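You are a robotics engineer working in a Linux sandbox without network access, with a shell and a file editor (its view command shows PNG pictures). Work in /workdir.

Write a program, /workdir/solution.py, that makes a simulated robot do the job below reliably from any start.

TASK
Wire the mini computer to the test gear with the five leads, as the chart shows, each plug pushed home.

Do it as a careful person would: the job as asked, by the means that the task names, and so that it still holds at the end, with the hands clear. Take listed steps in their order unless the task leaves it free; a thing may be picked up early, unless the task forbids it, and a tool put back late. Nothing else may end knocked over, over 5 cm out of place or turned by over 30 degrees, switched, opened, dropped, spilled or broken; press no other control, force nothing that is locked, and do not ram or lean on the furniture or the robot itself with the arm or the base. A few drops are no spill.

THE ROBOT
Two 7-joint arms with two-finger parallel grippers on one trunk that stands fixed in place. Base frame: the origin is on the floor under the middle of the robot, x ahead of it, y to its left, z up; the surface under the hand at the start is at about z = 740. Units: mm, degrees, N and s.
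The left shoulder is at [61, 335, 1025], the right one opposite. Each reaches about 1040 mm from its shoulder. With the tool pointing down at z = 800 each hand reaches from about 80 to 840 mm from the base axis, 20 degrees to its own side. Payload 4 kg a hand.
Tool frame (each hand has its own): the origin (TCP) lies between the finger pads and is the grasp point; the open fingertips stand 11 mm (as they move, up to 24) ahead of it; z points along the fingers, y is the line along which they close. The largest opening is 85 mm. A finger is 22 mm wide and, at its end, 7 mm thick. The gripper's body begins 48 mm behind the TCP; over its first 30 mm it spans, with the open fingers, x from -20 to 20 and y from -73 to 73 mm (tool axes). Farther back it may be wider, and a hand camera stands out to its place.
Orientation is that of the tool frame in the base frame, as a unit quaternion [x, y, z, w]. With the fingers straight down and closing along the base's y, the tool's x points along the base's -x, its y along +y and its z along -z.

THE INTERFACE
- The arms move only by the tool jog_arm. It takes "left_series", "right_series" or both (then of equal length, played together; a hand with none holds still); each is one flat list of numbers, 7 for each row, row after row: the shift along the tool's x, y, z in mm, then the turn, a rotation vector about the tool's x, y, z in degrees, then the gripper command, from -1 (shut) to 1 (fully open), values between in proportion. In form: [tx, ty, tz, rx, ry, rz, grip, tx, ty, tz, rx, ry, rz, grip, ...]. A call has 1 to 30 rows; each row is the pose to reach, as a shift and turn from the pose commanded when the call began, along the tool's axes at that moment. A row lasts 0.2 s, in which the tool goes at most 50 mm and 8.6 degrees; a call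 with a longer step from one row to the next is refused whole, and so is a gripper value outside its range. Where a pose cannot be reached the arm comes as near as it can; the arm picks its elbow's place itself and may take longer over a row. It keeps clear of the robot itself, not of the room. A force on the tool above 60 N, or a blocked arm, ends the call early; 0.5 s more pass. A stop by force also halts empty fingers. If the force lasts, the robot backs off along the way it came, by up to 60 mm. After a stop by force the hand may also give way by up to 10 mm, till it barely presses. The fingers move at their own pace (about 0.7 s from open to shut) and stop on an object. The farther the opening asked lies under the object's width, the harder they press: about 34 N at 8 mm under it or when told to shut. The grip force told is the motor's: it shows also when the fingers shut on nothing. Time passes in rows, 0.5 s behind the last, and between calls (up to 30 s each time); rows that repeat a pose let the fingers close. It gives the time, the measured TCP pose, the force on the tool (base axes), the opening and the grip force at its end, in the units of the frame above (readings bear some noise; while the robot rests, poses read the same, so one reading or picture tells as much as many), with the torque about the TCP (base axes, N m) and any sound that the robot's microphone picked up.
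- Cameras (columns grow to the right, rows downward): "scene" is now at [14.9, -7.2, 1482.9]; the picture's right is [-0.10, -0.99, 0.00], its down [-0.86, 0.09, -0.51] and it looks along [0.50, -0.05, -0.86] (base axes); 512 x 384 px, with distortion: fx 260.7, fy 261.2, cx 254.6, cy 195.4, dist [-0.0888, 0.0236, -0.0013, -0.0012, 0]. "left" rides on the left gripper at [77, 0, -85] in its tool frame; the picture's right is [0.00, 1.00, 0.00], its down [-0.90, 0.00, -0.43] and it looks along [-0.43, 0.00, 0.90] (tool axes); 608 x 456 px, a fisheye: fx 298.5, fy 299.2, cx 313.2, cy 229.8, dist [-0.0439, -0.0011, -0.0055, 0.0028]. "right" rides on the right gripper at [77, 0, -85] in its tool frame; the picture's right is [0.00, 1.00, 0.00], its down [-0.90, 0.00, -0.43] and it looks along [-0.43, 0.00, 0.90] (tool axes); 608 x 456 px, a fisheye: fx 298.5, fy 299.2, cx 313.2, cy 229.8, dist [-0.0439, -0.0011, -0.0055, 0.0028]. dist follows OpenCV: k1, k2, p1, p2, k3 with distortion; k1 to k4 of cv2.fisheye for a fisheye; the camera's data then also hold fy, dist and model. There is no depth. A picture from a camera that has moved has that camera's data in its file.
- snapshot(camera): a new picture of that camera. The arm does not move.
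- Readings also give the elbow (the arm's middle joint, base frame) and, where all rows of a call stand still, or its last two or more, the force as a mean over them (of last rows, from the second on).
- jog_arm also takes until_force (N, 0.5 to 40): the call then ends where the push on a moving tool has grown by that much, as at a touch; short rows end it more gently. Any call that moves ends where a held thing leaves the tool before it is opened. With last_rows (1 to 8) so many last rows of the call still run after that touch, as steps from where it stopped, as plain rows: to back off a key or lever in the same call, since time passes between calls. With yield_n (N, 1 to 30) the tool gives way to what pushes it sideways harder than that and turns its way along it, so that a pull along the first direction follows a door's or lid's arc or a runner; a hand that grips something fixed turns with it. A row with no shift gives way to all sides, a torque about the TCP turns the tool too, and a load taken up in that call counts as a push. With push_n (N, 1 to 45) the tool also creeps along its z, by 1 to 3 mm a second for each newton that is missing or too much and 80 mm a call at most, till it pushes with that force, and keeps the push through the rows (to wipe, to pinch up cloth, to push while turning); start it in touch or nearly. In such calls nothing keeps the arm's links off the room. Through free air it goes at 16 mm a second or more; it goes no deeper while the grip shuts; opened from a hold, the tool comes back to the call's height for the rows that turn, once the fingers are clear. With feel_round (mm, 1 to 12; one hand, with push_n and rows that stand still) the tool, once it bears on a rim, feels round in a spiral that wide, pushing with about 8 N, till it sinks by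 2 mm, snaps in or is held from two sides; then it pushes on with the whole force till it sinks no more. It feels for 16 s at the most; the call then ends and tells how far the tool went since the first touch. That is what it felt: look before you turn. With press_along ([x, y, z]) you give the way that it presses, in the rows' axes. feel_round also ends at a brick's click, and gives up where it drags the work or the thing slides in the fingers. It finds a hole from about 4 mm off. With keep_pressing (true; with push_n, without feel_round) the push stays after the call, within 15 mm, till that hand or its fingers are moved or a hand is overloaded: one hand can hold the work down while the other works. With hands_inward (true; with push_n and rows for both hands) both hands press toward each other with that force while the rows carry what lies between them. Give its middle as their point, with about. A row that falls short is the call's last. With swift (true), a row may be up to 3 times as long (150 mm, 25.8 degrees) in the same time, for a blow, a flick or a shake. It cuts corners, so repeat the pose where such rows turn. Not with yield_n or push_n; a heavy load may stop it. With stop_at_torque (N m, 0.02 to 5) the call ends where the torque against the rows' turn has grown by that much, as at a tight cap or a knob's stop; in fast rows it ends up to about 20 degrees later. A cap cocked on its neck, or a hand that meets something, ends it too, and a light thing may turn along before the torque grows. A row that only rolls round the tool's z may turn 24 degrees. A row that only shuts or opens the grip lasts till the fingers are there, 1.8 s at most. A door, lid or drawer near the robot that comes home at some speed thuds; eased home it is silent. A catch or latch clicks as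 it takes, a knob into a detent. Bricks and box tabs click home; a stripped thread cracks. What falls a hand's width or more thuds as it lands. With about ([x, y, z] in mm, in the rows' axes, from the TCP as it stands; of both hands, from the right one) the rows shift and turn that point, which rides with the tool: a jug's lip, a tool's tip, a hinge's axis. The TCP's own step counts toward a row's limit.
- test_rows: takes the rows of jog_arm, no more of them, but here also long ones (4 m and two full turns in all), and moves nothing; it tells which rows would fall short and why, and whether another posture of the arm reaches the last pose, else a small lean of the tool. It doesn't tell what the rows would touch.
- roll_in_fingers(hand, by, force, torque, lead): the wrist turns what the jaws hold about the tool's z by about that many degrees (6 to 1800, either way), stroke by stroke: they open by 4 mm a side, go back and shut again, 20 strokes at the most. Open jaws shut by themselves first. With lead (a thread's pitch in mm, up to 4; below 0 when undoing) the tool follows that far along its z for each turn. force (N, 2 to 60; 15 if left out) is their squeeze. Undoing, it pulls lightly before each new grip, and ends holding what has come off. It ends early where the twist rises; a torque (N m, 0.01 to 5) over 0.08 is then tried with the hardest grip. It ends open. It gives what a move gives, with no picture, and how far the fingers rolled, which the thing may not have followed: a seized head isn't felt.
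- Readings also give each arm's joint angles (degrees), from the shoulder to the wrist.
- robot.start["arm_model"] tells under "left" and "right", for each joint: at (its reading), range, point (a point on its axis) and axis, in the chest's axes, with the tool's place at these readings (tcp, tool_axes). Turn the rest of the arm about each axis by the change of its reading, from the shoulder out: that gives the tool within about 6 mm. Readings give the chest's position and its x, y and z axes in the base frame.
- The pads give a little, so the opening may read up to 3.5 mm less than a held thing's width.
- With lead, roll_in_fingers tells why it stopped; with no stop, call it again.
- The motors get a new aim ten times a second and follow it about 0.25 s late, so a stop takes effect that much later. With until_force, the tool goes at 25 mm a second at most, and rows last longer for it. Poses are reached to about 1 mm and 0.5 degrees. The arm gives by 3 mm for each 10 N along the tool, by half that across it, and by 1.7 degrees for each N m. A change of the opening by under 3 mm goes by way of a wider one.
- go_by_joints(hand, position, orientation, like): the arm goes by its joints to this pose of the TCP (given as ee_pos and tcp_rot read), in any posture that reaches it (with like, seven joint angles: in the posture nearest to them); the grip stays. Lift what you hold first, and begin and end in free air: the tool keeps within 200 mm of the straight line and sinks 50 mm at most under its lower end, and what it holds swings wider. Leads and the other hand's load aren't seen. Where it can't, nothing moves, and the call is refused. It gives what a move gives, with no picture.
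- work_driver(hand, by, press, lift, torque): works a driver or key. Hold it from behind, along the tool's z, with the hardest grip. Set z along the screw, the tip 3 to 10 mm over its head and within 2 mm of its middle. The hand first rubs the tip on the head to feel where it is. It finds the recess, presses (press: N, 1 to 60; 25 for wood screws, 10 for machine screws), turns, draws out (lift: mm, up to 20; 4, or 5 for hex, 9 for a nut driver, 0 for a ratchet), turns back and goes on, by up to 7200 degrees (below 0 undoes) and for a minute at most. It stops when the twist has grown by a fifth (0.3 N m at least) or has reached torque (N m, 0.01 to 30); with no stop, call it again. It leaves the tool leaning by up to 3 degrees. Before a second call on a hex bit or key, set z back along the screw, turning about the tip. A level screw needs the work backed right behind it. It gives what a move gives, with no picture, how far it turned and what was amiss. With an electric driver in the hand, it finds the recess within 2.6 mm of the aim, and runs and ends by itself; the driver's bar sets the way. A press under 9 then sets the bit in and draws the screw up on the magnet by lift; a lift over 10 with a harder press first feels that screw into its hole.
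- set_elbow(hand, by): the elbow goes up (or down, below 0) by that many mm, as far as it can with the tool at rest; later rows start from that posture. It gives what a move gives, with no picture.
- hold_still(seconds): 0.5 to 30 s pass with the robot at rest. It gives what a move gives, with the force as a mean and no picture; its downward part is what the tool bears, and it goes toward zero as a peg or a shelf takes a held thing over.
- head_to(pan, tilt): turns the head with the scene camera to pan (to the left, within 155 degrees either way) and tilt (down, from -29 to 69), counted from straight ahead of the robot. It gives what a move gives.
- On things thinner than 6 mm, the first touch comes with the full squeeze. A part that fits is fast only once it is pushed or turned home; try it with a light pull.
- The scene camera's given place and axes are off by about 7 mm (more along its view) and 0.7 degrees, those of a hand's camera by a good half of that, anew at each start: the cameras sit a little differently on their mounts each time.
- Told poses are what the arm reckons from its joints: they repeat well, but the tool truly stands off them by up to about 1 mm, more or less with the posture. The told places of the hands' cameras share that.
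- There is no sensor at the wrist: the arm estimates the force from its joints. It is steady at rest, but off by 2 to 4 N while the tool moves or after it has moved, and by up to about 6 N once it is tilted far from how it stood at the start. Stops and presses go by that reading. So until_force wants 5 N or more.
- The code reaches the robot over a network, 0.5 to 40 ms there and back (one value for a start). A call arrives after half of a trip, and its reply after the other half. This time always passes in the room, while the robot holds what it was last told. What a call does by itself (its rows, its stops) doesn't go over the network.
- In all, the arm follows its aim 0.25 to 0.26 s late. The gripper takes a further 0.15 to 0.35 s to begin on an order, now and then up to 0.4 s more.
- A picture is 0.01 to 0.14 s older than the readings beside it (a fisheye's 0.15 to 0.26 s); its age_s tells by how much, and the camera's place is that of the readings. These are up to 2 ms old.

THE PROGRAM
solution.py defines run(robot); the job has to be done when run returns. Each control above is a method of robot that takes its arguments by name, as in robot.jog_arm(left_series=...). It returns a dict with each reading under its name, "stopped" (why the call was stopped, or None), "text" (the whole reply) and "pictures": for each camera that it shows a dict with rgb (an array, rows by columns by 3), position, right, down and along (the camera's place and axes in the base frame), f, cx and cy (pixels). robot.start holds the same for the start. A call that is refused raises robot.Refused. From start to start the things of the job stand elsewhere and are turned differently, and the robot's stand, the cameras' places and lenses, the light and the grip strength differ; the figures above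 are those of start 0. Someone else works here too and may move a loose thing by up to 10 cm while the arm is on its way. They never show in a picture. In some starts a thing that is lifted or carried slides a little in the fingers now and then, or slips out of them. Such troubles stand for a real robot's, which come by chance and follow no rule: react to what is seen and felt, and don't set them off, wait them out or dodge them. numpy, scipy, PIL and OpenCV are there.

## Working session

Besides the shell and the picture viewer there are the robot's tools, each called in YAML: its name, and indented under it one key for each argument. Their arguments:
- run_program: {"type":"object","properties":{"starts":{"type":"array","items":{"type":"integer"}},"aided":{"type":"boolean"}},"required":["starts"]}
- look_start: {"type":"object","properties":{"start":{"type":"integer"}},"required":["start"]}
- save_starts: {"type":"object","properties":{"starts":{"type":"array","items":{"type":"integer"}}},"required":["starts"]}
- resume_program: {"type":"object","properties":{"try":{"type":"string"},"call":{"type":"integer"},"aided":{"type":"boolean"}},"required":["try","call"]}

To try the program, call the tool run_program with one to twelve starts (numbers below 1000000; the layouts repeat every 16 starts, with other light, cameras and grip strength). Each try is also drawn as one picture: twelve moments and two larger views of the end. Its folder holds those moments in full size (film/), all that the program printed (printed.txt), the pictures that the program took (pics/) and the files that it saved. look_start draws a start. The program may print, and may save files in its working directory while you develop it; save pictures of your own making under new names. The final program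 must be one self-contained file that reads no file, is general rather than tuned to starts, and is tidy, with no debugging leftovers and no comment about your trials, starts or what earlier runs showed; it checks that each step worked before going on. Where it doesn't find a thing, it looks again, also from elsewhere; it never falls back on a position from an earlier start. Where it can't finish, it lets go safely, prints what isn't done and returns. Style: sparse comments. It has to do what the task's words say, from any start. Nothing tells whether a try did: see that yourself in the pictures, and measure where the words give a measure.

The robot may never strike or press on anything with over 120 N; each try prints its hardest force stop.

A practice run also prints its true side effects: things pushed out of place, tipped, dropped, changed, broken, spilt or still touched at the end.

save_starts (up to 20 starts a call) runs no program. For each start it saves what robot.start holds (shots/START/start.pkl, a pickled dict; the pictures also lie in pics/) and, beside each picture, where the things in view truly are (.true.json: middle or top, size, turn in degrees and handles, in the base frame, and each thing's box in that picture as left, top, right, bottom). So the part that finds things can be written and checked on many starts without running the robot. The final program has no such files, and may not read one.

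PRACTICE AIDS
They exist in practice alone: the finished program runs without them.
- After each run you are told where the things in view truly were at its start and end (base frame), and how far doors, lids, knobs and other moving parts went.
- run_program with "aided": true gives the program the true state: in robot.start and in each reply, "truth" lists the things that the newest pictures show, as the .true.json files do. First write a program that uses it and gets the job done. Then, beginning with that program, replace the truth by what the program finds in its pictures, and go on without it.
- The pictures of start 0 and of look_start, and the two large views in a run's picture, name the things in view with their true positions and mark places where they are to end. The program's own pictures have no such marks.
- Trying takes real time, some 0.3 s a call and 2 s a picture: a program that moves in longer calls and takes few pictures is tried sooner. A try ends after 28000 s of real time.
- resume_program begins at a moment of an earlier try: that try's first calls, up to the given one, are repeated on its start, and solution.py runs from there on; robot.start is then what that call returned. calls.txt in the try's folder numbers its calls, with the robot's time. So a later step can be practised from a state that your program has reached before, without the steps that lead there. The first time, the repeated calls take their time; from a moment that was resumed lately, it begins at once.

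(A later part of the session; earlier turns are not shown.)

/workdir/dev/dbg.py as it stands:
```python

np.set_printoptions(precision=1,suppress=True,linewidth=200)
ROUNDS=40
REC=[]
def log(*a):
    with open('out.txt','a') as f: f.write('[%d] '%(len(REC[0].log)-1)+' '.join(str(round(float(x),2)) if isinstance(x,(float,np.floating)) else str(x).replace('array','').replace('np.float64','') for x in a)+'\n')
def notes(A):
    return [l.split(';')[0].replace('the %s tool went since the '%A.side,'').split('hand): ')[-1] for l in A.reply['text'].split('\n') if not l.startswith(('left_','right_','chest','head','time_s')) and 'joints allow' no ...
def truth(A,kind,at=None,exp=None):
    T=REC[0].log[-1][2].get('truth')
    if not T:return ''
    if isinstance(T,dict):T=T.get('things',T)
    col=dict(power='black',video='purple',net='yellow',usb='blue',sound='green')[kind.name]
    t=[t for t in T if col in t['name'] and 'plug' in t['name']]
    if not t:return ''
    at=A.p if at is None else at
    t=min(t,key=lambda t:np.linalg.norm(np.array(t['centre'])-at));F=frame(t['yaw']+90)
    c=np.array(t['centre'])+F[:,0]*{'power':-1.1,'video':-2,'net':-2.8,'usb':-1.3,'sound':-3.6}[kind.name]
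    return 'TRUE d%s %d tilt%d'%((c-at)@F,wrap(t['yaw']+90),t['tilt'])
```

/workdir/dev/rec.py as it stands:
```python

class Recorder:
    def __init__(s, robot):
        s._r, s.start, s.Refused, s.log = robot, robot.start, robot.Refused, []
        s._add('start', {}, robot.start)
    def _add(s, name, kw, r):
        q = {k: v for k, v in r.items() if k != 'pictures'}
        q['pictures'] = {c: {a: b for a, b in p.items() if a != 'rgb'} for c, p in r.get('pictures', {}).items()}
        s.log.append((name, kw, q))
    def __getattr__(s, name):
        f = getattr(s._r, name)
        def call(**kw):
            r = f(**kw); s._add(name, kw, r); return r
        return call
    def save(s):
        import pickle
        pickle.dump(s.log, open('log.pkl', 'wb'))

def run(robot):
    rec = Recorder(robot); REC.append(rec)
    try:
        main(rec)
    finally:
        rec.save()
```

```bash
cd /workdir; ls; ls dev; wc -l dev/p*.py solution.py; cat build.sh; cat dev/ev.sh
```

```text
build.sh
dev
pics
runs
shots
solution.py
start0
view
bak14
base.py
cam_part.py
data.py
dbg.py
e.py
e0.py
e1.py
ed.py
ev.sh
face_cmp.npy
face_drv.npy
face_scr.npy
face_spk.npy
face_sup.npy
face_swi.npy
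fingers.pkl
fit_fingers.py
geo.py
lib.py
m_survey.py
m_t.py
m_x1.py
mont.py
old_p1.txt
old_p2.txt
old_p6.txt
old_p7.txt
p1_core.py
p2_arm.py
p3_calib.py
p4_plug.py
p5_row.py
p6_plan.py
p7_job.py
plugfit.npy
pv.py
rec.py
t1.py
t10.py
t11.py
t12.py
t13.py
t14.py
t15.py
t16.py
t17.py
t18.py
t19.py
t2.py
t20.py
t21.py
t3.py
t30.py
t31.py
t32.py
t33.py
t4.py
t5.py
t6.py
t7.py
t8.py
t9.py
tv.py
x2.py
x3.py
   114 dev/p1_core.py
   114 dev/p2_arm.py
    62 dev/p3_calib.py
   233 dev/p4_plug.py
   129 dev/p5_row.py
   397 dev/p6_plan.py
   458 dev/p7_job.py
     7 dev/pv.py
  1550 solution.py
  3064 total
#!/bin/bash
cd /workdir; cat dev/p[0-9]_*.py dev/dbg.py $1 dev/rec.py > solution.py; python3 -c "import ast;ast.parse(open('solution.py').read())"
#!/bin/bash
# compact event log: ev.sh RUNDIR [from] [to]
python3 - "$@" <<'PY'
import sys,glob,re
d=glob.glob('/workdir/runs/'+sys.argv[1])[0];a=int(sys.argv[2]) if len(sys.argv)>2 else 0;b=int(sys.argv[3]) if len(sys.argv)>3 else 1e9
full=len(sys.argv)>2
for l in open(d+'/out.txt'):
    m=re.match(r'\[(\d+)\] (.*)',l)
    if not m or not a<=int(m[1])<=b:continue
    t=re.sub(r' +',' ',m[2]).replace('[ ','[').replace(' ]',']').replace("'it sank and bears again, or is held from two sides'",'sank').replace('first touch: ','')
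    w=t.split()[0]
    if not full:
        if w in('survey','seated','order','close','held','cable','posture','blue','mount','computer','test','bench','network','backup','sockets','socket','ways','slopes'):continue
        if w=='shut' and abs(float(t.split(')')[1].split()[1]))<1.2:continue
        if w=='carried' and 'True' in t and t.endswith('[]'):continue
        if w=='push' and 'snap' in t:continue
    elif w in('seated',) and len(sys.argv)<5:continue
    print(m[1],t[:230])
PY
```

```bash
cd /workdir; cat dev/p7_job.py
```

```text
class Job:
    def __init__(self, robot):
        self.robot = robot
        self.arms = self.left, self.right = Arm(robot, 'left'), Arm(robot, 'right')
        self.row, self.mishaps, self.missed_pinches, self.stuck = None, [], [], 0
        self.pulls, self.swings = dict.fromkeys(KINDS, 0), dict.fromkeys(KINDS, 0)
        self.random = np.random.default_rng(0)

    def look(self, arm):
        camera = arm.look()
        camera.table = self.row.table
        points = self.row.top_grid(7.0)
        camera.maps = colour_maps(camera, points[8:-4, 4:-4])
        return camera

    def go(self, arm, pose, opening=None, settle=0):
        """Take an empty hand to a pose, over the top of the gear if need be."""
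        self.make_room(arm, arm.p, pose[0])
        here, wide = (arm.p, arm.R), max(arm.opening, opening or 0)
        if clearance(self.row, between([here, pose], arm.turning, 20, 10), wide) > 15 and min(arm.p[2], pose[0][2]) > 815:
            return arm.move(pose, opening=opening, settle=settle)
        top = max(940, arm.p[2])
        return arm.move(raised(here, top)) and arm.move(raised(pose, max(940, pose[0][2])), pose, opening=opening, settle=settle)

    def make_room(self, arm, *points):
        """Send the other arm aside from where this one will work."""
        other = self.left if arm is self.right else self.right
        need = max(other.sign * p[1] for p in points) + 310
        if other.sign * other.p[1] < need - 10:
            top = max(other.p[2], 960)
            other.move(raised((other.p, other.R), top), (np.array([390, other.sign * need, top]), tool(0)))

    def set_posture(self, arm, turning):
        if arm.in_posture(turning):
            return True
        arm.move(raised((arm.p, arm.R), max(arm.p[2], 960)), (np.r_[380, arm.p[1], 1060], tool(0)))
        return arm.take_posture(turning)

    def start(self):
        """Bring the arms aside, find the row of gear, and calibrate the hand cameras."""
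        for arm in self.arms:
            arm.turning = arm.sign if arm.q[5] > 0 else -arm.sign
            arm.move((np.r_[400, arm.p[1], 1110], arm.R), (np.r_[400, 430 * arm.sign, 1100], tool(0)), opening=85)
        for arm in self.arms:
            arm.take_posture(1)
            log('posture', arm.side, arm.q, arm.turning)
        for head in (None, (0, 55), (10, 48), (-15, 60)):
            if head:
                self.robot.head_to(pan=head[0], tilt=head[1])
            self.row = guess_row(Camera(self.robot.snapshot(camera='scene')['pictures']['scene']))
            if self.row and self.calibrate() and self.find_row():
                return True
        return False

    def calibrate(self):
        for arm in self.arms:
            cameras = []
            for x, y, z, yaw in ((-150, 170, 880, 70), (-160, 270, 860, 100), (-170, 220, 840, 60), (-140, 120, 900, 90)):
                if arm.mount is MOUNT and self.go(arm, (self.row.at([x, y * arm.sign, z - TABLE]), tool(yaw * arm.turning)), 85, settle=1):
                    cameras.append(arm.look())
                    arm.mount = (len(cameras) > 1 and fit_mount(cameras)) or MOUNT
            log('mount', arm.side, arm.mount[0], len(cameras))
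        return all(arm.mount is not MOUNT for arm in self.arms)

    def view_face(self, y, attempt=0):
        """A picture of the faces of the gear, at a place along the row."""
        x, side, z, tilt = ((-72, 0, 120, 22), (-80, 25, 100, 25), (-60, -25, 125, 14), (-95, 0, 95, 30))[attempt % 4]
        pose = self.row.at([x, y + side, z]), tool(self.row.yaw, tilt)
        arms = [arm for arm in self.arms if arm.reaches([pose])] or self.arms
        arm = min(arms, key=lambda arm: np.linalg.norm(arm.shoulder - pose[0]))
        self.go(arm, pose, 85, settle=1)
        return self.look(arm)

    def find_row(self):
        return any(self.row.find_computer(self.view_face(0, attempt)) for attempt in range(4))

    def find_sockets(self):
        """Find the sockets that aren't known yet, and look again at one that was missed twice."""
        for socket in sorted(self.row.sockets, key=lambda s: (s.places[0] < 0, abs(s.places[0]))):
            for attempt, least in enumerate((0.5, 0.45, 0.38, 0.33)):
                if socket.p is None or socket.misses > 1:
                    self.row.find_socket(socket, self.view_face(np.mean(socket.places), attempt + socket.misses), least)
                    socket.misses = 0

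    def survey(self):
        """Look over the table, from other places each time that nothing could be done."""
        x, aside, z = ((-105, 0, 220), (-160, 45, 195), (-65, -45, 235))[self.stuck % 3]
        cameras = []
        for arm in sorted(self.arms, key=lambda arm: arm.sign * self.row.local(arm.p)[1]):
            for y in (110, 330):
                self.go(arm, (self.row.at([x, y * arm.sign + aside, z]), tool(self.row.yaw)), 85, settle=1)
                cameras.append(self.look(arm))
        view = Survey(self.row, cameras)
        log('sockets', [None if s.p is None else s.p[:2].round(1).tolist() for s in self.row.sockets])
        log('survey t', self.left.reply['time_s'], ' '.join('%s(%.0f %.0f %.0f %.2f %s)' % (p.kind.name, *p.p[:2], p.yaw, p.score, p.room.entries[:1]) for p in view.plugs()))
        log(' seated', ' '.join('%s(%.1f %.1f %.2f)' % (s.kind.name, *(p.p - seated_plug(self.row, s).p)[:2], p.score) for s, p in view.seated.items()))
        return view

    def open_sockets(self, kind):
        return [s for s in self.row.sockets if s.kind is kind and not s.plugged and s.p is not None]

    def arms_near(self, point):
        return sorted(self.arms, key=lambda arm: np.linalg.norm(arm.shoulder - point))

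    def way_for(self, plug, socket, entries, arms=None):
        entries = entries or [(3.0, 0)] * (self.stuck > 1)
        ways = (Way(self.row, arm, plug, socket, lean, gap, entry) for arm in arms or self.arms_near((plug.p + socket.p) / 2)
                for lean in Way.LEANS for gap, entry in entries)
        return next((way for way in ways if way.possible()), None)

    def troubles(self, plug):
        return sum(kind is plug.kind and np.linalg.norm(p - plug.p) < 12 for kind, p in self.mishaps)

    def takeable(self, plug):
        return any(self.way_for(plug, socket, [(4.5, 0)]) for socket in self.open_sockets(plug.kind))

    def safe_first(self, plug, twin):
        """Whether the twin can still be taken once this plug is in; it about keeps its distance from the gear."""
        x, twin_x = self.row.local(plug.p)[0], self.row.local(twin.p)[0]
        return twin_x < -100 or (twin_x < min(-58, x + 10) and self.takeable(twin))

    def ready_way(self, view, kind, choosy):
        """The best way to put in one of a lead's plugs as they lie; None if none is free enough."""
        options, sockets, plugs = [], self.open_sockets(kind), view.loose[kind]
        if choosy and len(plugs) != sum(s.kind is kind and not s.plugged for s in self.row.sockets):
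            return None
        straight = paired(self.row, plugs, sockets)
        for plug, socket in product(plugs, sockets):
            crossed = view.crossings(plug, socket)
            cost = 30 * self.troubles(plug) - 20 * plug.score + 45 * len(crossed)
            if len(plugs) == len(sockets) == 2:
                twin = plugs[plugs[0] is plug]
                crossed_next = view.crossings(twin, sockets[sockets[0] is socket])
                # Carrying both ends over the same loop winds the lead round it, and the network lead is too stiff to twist.
                twisted = (plug, socket) not in straight
                if choosy and (crossed & crossed_next or (twisted and kind is NET) or not self.safe_first(plug, twin)):
                    continue
                cost += 20 * len(crossed_next) + 35 * twisted + 25 * (self.row.local(twin.p)[0] > self.row.local(plug.p)[0])
            way = self.way_for(plug, socket, plug.room.entries) if self.troubles(plug) < 2 else None
            if way:
                options.append((cost + 0.5 * abs(way.entry), way))
        log(' ways', [(round(c), w.socket.name, w.plug.p[:2].round().tolist()) for c, w in options])
        return min(options, key=lambda o: o[0])[1] if options else None

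    def lead_order(self, view):
        """A half-done lead first, then the order in which finished leads lie least in the way of the others."""
        kinds = [kind for kind in KINDS if self.open_sockets(kind)]
        harm = {}
        for first, later in permutations(kinds, 2):
            harm[first, later] = sum(hindrance(self.row, first, *pair) for pair in paired(self.row, view.loose[later], self.open_sockets(later)))
            harm[first, later] += 2.5 * np.clip(sum(on_top(view, a, b) for a, b in product(view.loose[later], view.loose[first])), 0, 1)
        order = min(permutations(kinds), key=lambda order: sum(harm[pair] for pair in combinations(order, 2)))
        log(' order', [k.name for k in order], sum(harm[pair] for pair in combinations(order, 2)))

        def rank(kind):
            begun = any(s.plugged for s in self.row.sockets if s.kind is kind)
            return (sum(k is kind for k, _ in self.mishaps) + self.pulls[kind]) // 8, not begun
        return sorted(order, key=rank)

    def look_closely(self, way, view):
        """The plug as pictures from over it and from beside it show it; None if it is no longer there."""
        arm, plug, cameras = way.arm, way.plug, []
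        p, R = raised(way.grasp, TABLE + 80)
        sides = sorted(((p + side * R[:, 1] * [1, 1, 0], R) for side in (-75, 75)), key=lambda pose: self.row.local(pose[0])[0])
        sides = [pose for pose in sides if arm.reaches([pose]) and clearance(self.row, [pose], way.opening) > 10]
        for pose in sides[:1] + [(p, R)]:
            if not self.go(arm, pose, way.opening, settle=2):
                return None
            cameras.insert(0, self.look(arm))
        near = self.row.at(grid(self.row.local(plug.p) * [1, 1, 0] + [45, 45, 0], [-1, 0, 0], [0, -1, 0], 90, 90, Survey.STEP))
        found = [p for camera in cameras for p in find_plugs(plug.kind, [camera], near) if np.linalg.norm(p.p - plug.p) < 22]
        if not found:
            log(' gone', truth(arm, plug.kind))
            return None
        plug = with_slope(found[0], cameras) if sides else found[0]
        plug.room = Room(self.row, (cameras + view.nearest(plug))[:2], plug)
        log(' close', plug.p, plug.yaw, plug.pitch, plug.score, plug.room.entries[:2], plug.room.nose_covered, truth(arm, plug.kind, plug.p))
        return plug

    def pick(self, way, view):
        """Take the plug from the table. Gives the way as it turned out, or None."""
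        arm, kind = way.arm, way.plug.kind
        if not self.set_posture(arm, way.turning):
            return None
        self.make_room(arm, way.grasp[0], way.socket.p)
        for _ in range(2):
            before, plug = way.plug, self.look_closely(way, view)
            way = plug and self.way_for(plug, way.socket, plug.room.entries, [arm])
            if way is None or abs(wrap(plug.yaw - before.yaw)) > 60:
                return None
            if distance(plug.p, before.p) < 8 and abs(wrap(plug.yaw - before.yaw)) < 15:
                break
        if not self.lower(arm, way.landing, way.opening):
            return None
        if way.entry:
            arm.move(way.grasp, step=5, settle=1)
        way.hold(plug, arm.p, arm.R)
        for _ in range(2):
            arm.set_opening(0)
            arm.stay()
            log(' shut', way.lean, way.entry, arm.width - kind.width, way.held_p)
            if abs(arm.width - kind.width) > 1.2:
                break
            slid, burdened = self.in_hand(way)
            if burdened:
                break
            if -4 < slid < 7:
                return way
            way.grasp = way.along(slid)
            if clearance(self.row, [way.grasp], way.opening) < 2:
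                break
            arm.set_opening(way.opening)
            arm.move(way.grasp, step=4, settle=1)
        self.let_go(arm, way.opening)
        return None

    def lower(self, arm, pose, opening):
        """Bring open fingers down to the table. False if they land on something."""
        above = pose[0] - 16 * pose[1][:, 2], pose[1]
        arm.move(raised(above, max(arm.p[2], above[0][2])), opening=opening)
        guard = {'until_force': 15} if clearance(self.row, [pose, above], opening) < 14 else {}
        clear = arm.move(above, settle=1, **guard)
        rest = arm.force
        if clear:
            arm.move(pose, step=6, settle=2)
            if np.abs(arm.p - pose[0]).max() > 0.8 and arm.force[2] - rest[2] < 3:
                arm.move(pose, settle=2)
        if arm.p[2] - pose[0][2] > 2.0:
            log(' landed on something', clear, arm.p - pose[0], arm.force - rest)
            arm.shift(50 * UP)
            return False
        return True

    def let_go(self, arm, opening):
        arm.set_opening(opening)
        arm.stay()
        arm.shift(50 * UP)

    def in_hand(self, way):
        """How far the held plug sits ahead of its place in the fingers, and whether another cable lies on it."""
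        camera = self.look(way.arm)
        expected = way.held(*camera.hand)
        fits = [expected.moved([x, 0, 0, 0, 0, 0]).fit([camera], (3, 0.5, 0.3, 1, 1, 1), (3.0, 1.5)) for x in (0, -6, 6, -12, 12)]
        seen = max(fits, key=lambda plug: plug.score + 0.08 * (plug is fits[0]))
        log(' held', (seen.p - expected.p) @ expected.R, seen.score, burden(camera, seen, KINDS[1:]), 'w', way.arm.width, truth(way.arm, way.plug.kind, expected.p, expected))
        return (seen.p - expected.p) @ expected.R[:, 0] * (seen.score > 0.35), burden(camera, seen, KINDS[1:]) > 0.3

    def push(self, way, force, **options):
        """Push the held plug toward its socket. True if it is heard to snap in."""
        arm = way.arm
        arm.stay(push_n=force, press_along=(arm.R.T @ self.row.R[:, 0]).tolist(),
                 about=(way.held_p + way.held_R @ way.plug.kind.tip).tolist(), **options)
        log(' push', force, arm.p - way.facing(0)[0], arm.force, notes(arm))
        return arm.heard('snap', 'click')

    def press_in(self, way):
        """Feel for the socket and push the plug home."""
        arm, kind = way.arm, way.plug.kind
        for rise in (0, 3.5, -3.5):
            pose = way.facing(4, rise)
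            arm.move(pose, step=10, settle=2)
            if np.abs(arm.p - pose[0]).max() > 0.7:
                arm.move(pose, settle=2)
            if self.push(way, 14, feel_round=4):
                return True
            if (arm.p - way.facing(0)[0]) @ self.row.R[:, 0] > 0.6 * kind.nose and self.push(way, 24):
                return True
            arm.move(way.facing(10), step=5)
            if not arm.holds(kind):
                break
        return False

    def plug_in(self, way, view):
        """Take a plug to its socket and push it home, or else lay it down again."""
        kind, lay = way.plug.kind, way.plug.p
        log('PLUG', way.socket.name, way.arm.side, way.plug.p.round(), round(way.plug.yaw))
        guard = self.guard(view, way.plug.strand, 8 + 4 * self.troubles(way.plug))
        way = self.pick(way, view)
        if way is None:
            self.mishaps.append((kind, lay))
            return
        arm, start = way.arm, way.grasp
        if way.plug.room.nose_covered and clearance(self.row, [way.along(-28)], kind.width) > 3 and way.carry(way.along(-28)):
            start = way.along(-28)
            arm.move(start, step=10)
        path = way.carry(start) or way.carry(way.grasp) or []
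        carried = path and arm.move(*path, way.facing(18), step=24, angle=6, settle=1, **guard)
        log(' carried', carried, guard, arm.force, notes(arm))
        if carried and arm.holds(kind):
            slid, _ = self.in_hand(way)
            if abs(slid) > 4:
                way.held_p = way.held_p + slid * way.held_R[:, 0]
            if way.fits_socket() and self.press_in(way):
                way.socket.plugged = True
                self.let_go(arm, kind.width + 8)
                return
            way.socket.misses += 1
        log(' FAILED')
        self.mishaps.append((kind, lay))
        if path and arm.holds(kind):
            steps = between([start, *path], arm.turning, 24, 6)
            reached = np.argmin([np.linalg.norm(p - arm.p) + np.linalg.norm(turn_between(R, arm.R)) for p, R in steps])
            arm.move(*steps[:reached][::-1], raised(start, start[0][2] + 20))
            arm.move(raised(start, start[0][2] + 2), step=5, until_force=8)
        self.let_go(arm, way.opening)

    def guard(self, view, points, force):
        """Options that end a move at a slight tug, where these points are close to a finished lead."""
        close = any(view.done(kind) and view.touches(kind, points, 15) for kind in KINDS)
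        return {'until_force': min(force, 20)} if close else {}

    def check_by_touch(self, socket):
        """Grip the plug that should be in a socket and push it home again. True if it had come loose."""
        kind = socket.kind
        socket.checks += 1
        plug = lying(kind, socket.p, self.row.yaw)
        ways = (Way(self.row, arm, plug, socket, lean, 4.5) for arm in self.arms_near(socket.p) for lean in Way.LEANS)
        way = next((way for way in ways if way.fits_socket()), None)
        if way is None:
            return False
        arm, pose = way.arm, way.facing(3 - kind.nose)
        if not (self.go(arm, raised(pose, pose[0][2] + 50), way.opening) and arm.move(pose, step=10, settle=2)):
            return False
        arm.set_opening(0)
        arm.stay()
        socket.plugged = arm.holds(kind)
        log('TOUCH', socket.name, arm.width, socket.plugged)
        loose = not socket.plugged or self.push(way, 18)
        self.let_go(arm, way.opening)
        return loose

    def recheck(self, view):
        """Feel for plugs that don't show in their sockets, and for any that was heard to pop out. True if any was felt for."""
        pops, felt = self.left.pops + self.right.pops, False
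        self.left.pops = self.right.pops = 0
        for socket, plug in sorted(view.seated.items(), key=lambda item: item[1].score):
            doubtful = plug.score < 0.35 or (plug.p - seated_plug(self.row, socket).p) @ self.row.R[:, 0] < -5
            if pops > 0 or (doubtful and socket.checks < 2):
                pops -= self.check_by_touch(socket)
                felt = True
        return felt

    def first_workable(self, view, kind, options):
        """The best of these pulls that an arm can do, as the arguments of pull; None if there is none."""
        plugs = view.loose[kind]
        noise = self.random.normal(0, 0.5 + 2 * self.pulls[kind], len(options))
        for k in np.argsort([-pull.worth for pull in options] - noise):
            pull = options[k]
            spot, after = pull.places[0][0], sorted(pull.plugs, key=lambda plug: -self.row.local(plug.p)[0])
            if len(after) == 1 and len(plugs) == 2 and not self.safe_first(after[0], max(plugs, key=lambda plug: distance(plug.strand, spot))):
                continue
            if pull.worth < -60 or (after and (self.row.local(after[0].p)[0] > -48 or not self.takeable(after[0]))):
                continue
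            if any(missed is kind and distance(p, spot) < 15 for missed, p in self.missed_pinches):
                continue
            for arm in self.arms_near(spot):
                plan = pull.poses(self.row, arm)
                if plan:
                    log('PULL', kind.name, arm.side, 'SWING' * view.done(kind), pull.worth, pull.lift, spot[:2].round(), pull.places[-1][0][:2].round(), [(p.p[:2].round(), round(p.yaw)) for p in after])
                    anchored = any(s.plugged for s in self.row.sockets if s.kind is kind)
                    guard = {'until_force': 8} if anchored else self.guard(view, np.array([p for p, _ in pull.places]), 8)
                    return (arm, kind, spot, *plan, guard)
        return None

    def freeing_pull(self, view, kind):
        """A pull that brings a plug of this lead into the open."""
        plugs, options = view.loose[kind], drags(view, kind)
        for plug in plugs:
            options += pulls(view, plug, next((twin for twin in plugs if twin is not plug), None))
        return self.first_workable(view, kind, options)

    def uncovering_pull(self, view, kind):
        """A pull that takes a finished lead off a plug of this one."""
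        for cover in KINDS:
            if view.done(cover) and self.swings[cover] < 2 and any(
                    view.encloses(cover, plug.p) or view.touches(cover, course(plug)[:12], 8) for plug in view.loose[kind]):
                plan = self.first_workable(view, cover, swings(view, cover, kind))
                if plan:
                    self.swings[cover] += 1
                    return plan
        return None

    def pull(self, arm, kind, spot, turning, poses, guard):
        grasp, *rest = poses
        self.pulls[kind] += 1
        self.missed_pinches.append((kind, spot))
        self.make_room(arm, spot, rest[-1][0])
        if not (self.set_posture(arm, turning) and self.go(arm, raised(grasp, grasp[0][2] + 58), 14, settle=2)):
            return
        camera = self.look(arm)
        axes = frame(angles(grasp[1])[0])
        strip = camera.sample(spot + grid([-7, 8, 0], [1, 0, 0], [0, -1, 0], 14, 16, 0.5) @ axes.T, camera.maps[kind]).mean(0)
        strip = ndimage.gaussian_filter1d(strip, 3)
        aside = (8 - 0.5 * np.argmax(strip)) * axes[:, 1]
        log(' cable', strip.max(), aside)
        if strip.max() > 0.3 and self.lower(arm, (grasp[0] + aside, grasp[1]), 14):
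            arm.set_opening(0)
            arm.stay()
            log(' pinched', arm.width)
            if 0.8 < arm.width < 7.5:
                self.missed_pinches.pop()
                ok = arm.move(*rest, step=14, angle=5, **guard)
                log(' drawn', ok, guard, arm.width, arm.force, notes(arm))
            self.let_go(arm, 18)

    def next_step(self, view):
        """Put in one plug, or move a lead so that one can be taken. False if neither can be done."""
        for kind in self.lead_order(view):
            way = self.ready_way(view, kind, choosy=self.pulls[kind] < 5)
            plain = way and len(view.loose[kind]) == 1 and not view.crossings(way.plug, way.socket)
            plan = (None if plain else self.uncovering_pull(view, kind)) or (None if way else self.freeing_pull(view, kind))
            if plan:
                self.pull(*plan)
                return True
            way = way or self.ready_way(view, kind, choosy=False)
            if way:
                self.plug_in(way, view)
                return True
        return False

    def work(self):
        for _ in range(ROUNDS):
            self.find_sockets()
            view = self.survey()
            if self.recheck(view):
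                continue
            if all(s.plugged for s in self.row.sockets) or self.stuck > 5:
                return
            done = sum(s.plugged for s in self.row.sockets)
            if not self.next_step(view):
                log('STUCK')
                self.stuck += 1
                self.mishaps, self.missed_pinches, self.swings = [], [], dict.fromkeys(KINDS, 0)
            elif sum(s.plugged for s in self.row.sockets) > done:
                self.stuck = 0

    def leave(self):
        """Let go of anything that is held, close over the table, and raise both hands."""
        for arm in self.arms:
            if arm.opening == 0 and arm.width > 0.8:
                arm.shift((TABLE + 28 - arm.p[2]) * UP, until_force=8)
                arm.set_opening(arm.width + 10)
            if arm.p[2] < 940:
                arm.move(raised((arm.p, arm.R), 960))


def main(robot):
    job = Job(robot)
    try:
        if job.start():
            job.work()
    except robot.Refused as refusal:
        print('Stopped, as a move was refused:', refusal)
    job.leave()
    missing = [s.name for s in (job.row.sockets if job.row else chart()) if not s.plugged]
    print('Not done, no plug in: ' + ', '.join(missing) if missing else 'All ten plugs are home.')
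```

```bash
cd /workdir; for s in 6 7 10 1; do echo == $s; dev/ev.sh 015_start$s; done
```

```text
== 6
36 PLUG network switch TEST right [485. 53. 747.] 121
62 PLUG computer NET left [460. -28. 747.] 109
78  push 14 [7.3 -0. 2.1] [-0.6 -3.1 -0.2] ['[3.9, 0.2, 1.3]', sank]
79  push 24 [8.5 -0.1 2.4] [-22.7 5.2 7.7] []
83  push 14 [7.5 0.2 2.1] [-1.4 -0.8 1.] ['[3.0, 0.0, -0.5]', sank]
84  push 24 [8.8 0.1 2.2] [-22. 5. 5.7] []
88  push 14 [7.6 -0. 2.2] [-3.4 -0.8 -0.4] ['[5.8, 0.1, 5.1]', sank]
89  push 24 [8.6 -0.1 2.7] [-23.2 5.1 6.2] []
90  FAILED
103 PLUG computer NET right [497. -40. 746.] 66
134 PULL power left 32.84 45 [455. 107.] [291. 84.] [(([454., 250.]), 50), (([411., 255.]), 50)]
142  pinched 2.0
143  drawn True {} 2.0 [0. -2.9 1.1] []
154 PLUG computer POWER left [461. 233. 745.] 48
179 PLUG bench supply MINI left [396. 256. 745.] 40
205 PLUG computer VIDEO left [369. 325. 745.] 92
230 PULL power left SWING 43.2 35 [332. 210.] [381. 167.] []
237  pinched 2.7
238  drawn True {'until_force': 8} 2.7 [1.4 -0.6 1.4] []
249 PULL power left SWING 42.4 35 [341. 220.] [410. 167.] []
256  pinched 2.7
257  drawn True {'until_force': 8} 2.7 [0.7 -0.5 -0.1] []
268 PLUG test screen VIDEO left [325. 297. 745.] 79
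294 PULL sound right -20.0 40 [478. -272.] [398. -212.] []
302  pinched 0.8
313 PULL sound right -20.0 40 [476. -291.] [396. -231.] []
324  pinched 0.4
335 PULL sound right -20.0 40 [479. -252.] [399. -312.] []
343  pinched 5.9
344  drawn True {} 5.9 [-0.5 0.1 -0.2] []
355 PULL sound right -20.0 40 [398. -306.] [372. -246.] []
362  pinched 2.7
363  drawn True {} 2.7 [-0.3 0.2 0.8] []
374 PULL sound right 21.3 52.0 [471. -348.] [444. -342.] [(([448., -200.]), 88)]
382  pinched 2.0
383  drawn True {} 2.0 [-0.9 0.8 0.4] []
395 PULL sound right 34.6 22.0 [482. -250.] [454. -244.] [(([459., -202.]), 83)]
403  pinched 2.3
404  drawn True {} 2.3 [-1.6 1.9 0.2] []
415 PLUG test speaker INPUT right [459. -204. 745.] 82
444 PLUG computer SOUND right [366. -227. 745.] 67
461  push 14 [10.9 0.5 1.6] [-1.9 -0.7 -1.3] ['[6.2, 0.0, 0.6]', sank]
462  push 24 [12.9 0.9 1.8] [-21.3 -5.2 2.1] []
465  push 14 [11.7 0.5 0.7] [-3.8 0.9 -0.3] ['[8.1, -0.1, -1.8]', sank]
466  push 24 [13.4 0.9 1.] [-20.8 -3.7 2.] []
469  push 14 [12.3 0.1 0.6] [-3.3 0.1 -1.1] ['[9.1, 0.2, 4.3]', sank]
481 PLUG backup drive USB right [440. -42. 745.] 85
493 PLUG backup drive USB right [441. -42. 745.] 86
505 PULL usb right 16.54 40.0 [433. -144.] [414. -144.] [(([402., -43.]), 97)]
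512  pinched 2.7
513  drawn True {'until_force': 8} 2.7 [-0.9 -0.2 0.5] []
524 PULL usb right 6.04 45 [381. -262.] [363. -350.] [(([427., -136.]), 88), (([366., -156.]), 88)]
531  pinched 2.3
532  drawn True {} 2.3 [-0.7 0.9 0.8] []
543 PULL sound right SWING 30.97 35 [388. -153.] [486. -196.] []
550  pinched 3.1
551  drawn True {'until_force': 8} 3.1 [-0.3 0.9 0.5] []
562 PULL sound right SWING 39.69 35 [368. -225.] [489. -264.] []
569  pinched 2.7
570  drawn True {'until_force': 8} 2.7 [-0.6 0.1 0.3] []
582 PLUG backup drive USB right [423. -146. 744.] 74
594 PLUG computer USB right [358. -153. 744.] 79
619 PLUG backup drive USB right [427. -124. 744.] -22
631 PLUG backup drive USB right [428. -124. 744.] -22
643 PULL usb right 35.2 19.0 [397. -111.] [356. -136.] [(([369., -166.]), -67)]
651  pinched 3.1
652  drawn True {'until_force': 8} 3.1 [-1.1 0.9 -0.4] []
663 PLUG backup drive USB right [371. -167. 744.] -68
== 7
36 PLUG network switch TEST right [406. 65. 746.] 107
61 PLUG computer NET left [386. -26. 746.] 104
88 PLUG computer VIDEO left [310. 245. 746.] 83
113 PLUG test screen VIDEO left [266. 248. 745.] 80
142 PULL power left 14.24 45 [328. 223.] [240. 179.] [(([397., 300.]), 50), (([361., 323.]), 50)]
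149  pinched 0.0
160 PULL power left 12.93 45 [337. 240.] [253. 194.] [(([397., 299.]), 50), (([360., 323.]), 50)]
167  pinched 0.0
178 PULL power left 11.85 45 [358. 181.] [374. 115.] [(([430., 315.]), 75), (([394., 338.]), 75)]
185  pinched 2.9
186  drawn True {'until_force': 8} 2.9 [0.4 0.2 3.3] []
197 PULL power left 15.83 46.0 [415. 196.] [391. 203.] [(([409., 324.]), 82)]
205  pinched 0.0
217 PULL power left 21.45 52.0 [410. 176.] [392. 182.] [(([418., 323.]), 80)]
225  pinched 1.6
226  drawn True {} 1.6 [0.2 -0.6 1.1] []
237 PLUG bench supply MINI left [382. 323. 745.] 71
261 PULL power left 13.31 37.0 [382. 252.] [359. 179.] [(([432., 122.]), -38)]
268  pinched 2.3
269  drawn True {'until_force': 8} 2.3 [-0.6 1. 1.7] []
280 PULL power left 28.0 31.0 [378. 179.] [307. 122.] [(([330., 53.]), -71)]
288  pinched 2.9
289  drawn True {'until_force': 8} 2.9 [0.6 -0.4 1.4] []
300 PULL video left SWING 42.2 35 [260. 148.] [293. 199.] []
307  pinched 3.2
308  drawn True {'until_force': 8} 3.2 [1.4 -0.1 2.4] []
319 PULL video left SWING 42.4 35 [266. 151.] [320. 219.] []
326  pinched 2.9
327  drawn True {'until_force': 8} 2.9 [0. -0.9 2.2] []
338 PLUG computer POWER left [349. 64. 745.] -59
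366 PLUG test speaker INPUT right [417. -168. 745.] 111
380  push 14 [18.8 3.1 4.8] [0.9 0.1 2.4] ['[9.9, 2.9, 4.7]', 'the held thing left the tool']
381  push 24 [22.1 2.6 5.2] [-21.2 -1.6 10.2] []
382  FAILED
393 PULL sound right 35.2 19.0 [440. -345.] [417. -344.] [(([414., -312.]), 95)]
400  pinched 1.6
401  drawn True {} 1.6 [0.4 -1.3 3.4] []
413 PLUG test speaker INPUT right [430. -320. 745.] 55
427  push 14 [10.3 -0.4 0.3] [-1.1 0.8 -0.2] ['the held thing left the tool']
428  push 24 [22.6 -0.4 0.5] [-9.4 -0.5 3.8] []
429  FAILED
442 PULL net right SWING 40.93 35 [272. -83.] [365. -158.] []
449  pinched 0.4
460 PULL net right SWING 38.03 35 [273. -100.] [330. 7.] []
467  pinched 2.9
468  drawn True {'until_force': 8} 2.9 [1. -0.8 2.3] []
479 PLUG backup drive USB right [300. -100. 744.] 84
505 PLUG computer USB right [246. -123. 744.] 92
530 PULL sound right 35.2 19.0 [442. -349.] [403. -333.] [(([411., -302.]), 75)]
537  pinched 6.8
538  drawn True {} 6.5 [-0.2 -1.3 1.5] []
550 PLUG test speaker INPUT right [417. -312. 745.] 46
577 PLUG computer SOUND right [351. -293. 745.] 76
== 10
36 PULL sound left 30.9 45 [438. -323.] [236. -362.] [(([406., -200.]), 50), (([362., -201.]), 50)]
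48  pinched 2.4
49  drawn True {} 2.4 [-0.9 -0.9 0.8] []
60 PULL net right 7.16 45 [426. -109.] [283. -138.] [(([432., 18.]), 50), (([389., 9.]), 50)]
68  pinched 2.4
69  drawn True {} 2.1 [1. -3.3 11.6] []
80 PULL power left 28.43 45 [348. 179.] [381. 42.] [(([428., 231.]), 75), (([393., 256.]), 75)]
88  pinched 3.3
89  drawn True {} 3.3 [-1.8 3.2 16.3] []
100 PLUG network switch TEST right [436. -2. 746.] 63
125 PLUG computer NET left [376. 20. 747.] 69
140 PLUG computer NET left [376. 20. 747.] 68
152 PULL net right 19.94 25.0 [352. -22.] [374. -73.] [(([424., -62.]), 12)]
159  pinched 2.7
160  drawn True {'until_force': 8} 2.7 [0.1 -2.4 2.8] []
171 PLUG computer NET right [420. -54. 746.] 31
196 PULL power left 23.84 45 [401. 54.] [281. 6.] [(([408., 155.]), 50), (([345., 168.]), 50)]
206  pinched 2.4
207  drawn True {} 2.4 [1. -0.3 -0.5] []
218 PLUG computer VIDEO left [296. 152. 745.] 116
244 PLUG test screen VIDEO left [257. 128. 746.] 115
269 PLUG bench supply MINI left [429. 140. 746.] 60
295 PLUG computer POWER left [336. 376. 745.] 89
324 PLUG test speaker INPUT right [390. -195. 745.] 50
351 PLUG computer SOUND right [344. -180. 745.] 57
376 PULL net right SWING 39.4 35 [282. -62.] [324. 2.] []
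383  pinched 3.3
384  drawn True {'until_force': 8} 3.3 [1. -1.2 2.2] []
395 PULL net left SWING 42.4 35 [285. 3.] [355. 59.] []
402  pinched 2.4
403  drawn True {'until_force': 8} 2.4 [-0.1 0. -0.8] []
414 PULL sound right SWING 33.8 35 [333. -228.] [424. -257.] []
422  pinched 3.3
423  drawn True {'until_force': 8} 3.3 [-1.7 -1.1 2.8] []
435 PLUG backup drive USB right [338. -145. 744.] 67
463 PLUG computer USB right [316. -104. 744.] 62
== 1
36 PLUG test speaker INPUT right [487. -130. 745.] 79
45  shut (10, -13) 0 -10.0 [-4.6 -0. 26.1]
56 PLUG test speaker INPUT right [489. -130. 745.] 80
65  shut (10, -13) 0 -10.0 [-4.1 0. 26.1]
76 PULL sound right 15.78 25.0 [482. -180.] [454. -177.] [(([457., -125.]), 87)]
84  pinched 0.6
96 PULL sound right 7.22 45 [454. -318.] [304. -267.] [(([483., -156.]), 35), (([434., -148.]), 35)]
104  pinched 1.9
105  drawn True {} 1.9 [0.1 0.2 0.9] []
116 PLUG computer SOUND right [457. -153. 745.] 42
141 PLUG test speaker INPUT right [490. -78. 745.] -14
168 PLUG backup drive USB right [346. 57. 744.] 70
193 PLUG computer USB left [306. 72. 745.] 80
219 PULL net left 18.7 45 [380. 59.] [280. -12.] [(([436., 112.]), 50), (([398., 132.]), 50)]
230  pinched 2.9
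231  drawn True {} 2.9 [-2.9 -1.4 -1.2] []
242 PLUG computer VIDEO left [361. 292. 746.] 73
267 PLUG test screen VIDEO left [318. 304. 746.] 73
292 PLUG computer POWER left [389. 511. 746.] 73
317 PLUG bench supply MINI left [356. 406. 745.] 53
343 PLUG computer NET left [393. 142. 746.] 54
350  landed on something True [0.6 -1.3 4.7] [-3.9 -1.6 8.7]
359 PLUG computer NET left [393. 142. 746.] 55
369  landed on something True [0.4 -1.1 4.] [-2.7 0.7 10.8]
378 PLUG network switch TEST left [418. 125. 746.] 45
386  landed on something True [0.6 -0.9 4.8] [-3.2 -2.1 6.5]
395 PLUG network switch TEST left [419. 124. 746.] 44
422 PULL power left SWING 43.2 35 [335. 310.] [384. 269.] []
429  pinched 2.6
430  drawn True {'until_force': 8} 2.6 [-3.2 -0.6 -1.6] []
441 PULL power left SWING 43.2 35 [344. 310.] [393. 271.] []
448  pinched 2.6
449  drawn True {'until_force': 8} 2.6 [-2.1 -1.5 -1.1] []
460 PULL net left 34.6 22.0 [367. 101.] [393. 86.] [(([415., 119.]), 56)]
468  pinched 2.9
469  drawn True {'until_force': 8} 2.9 [-2.6 0.7 -0.5] []
480 PLUG computer NET left [415. 120. 746.] 56
```

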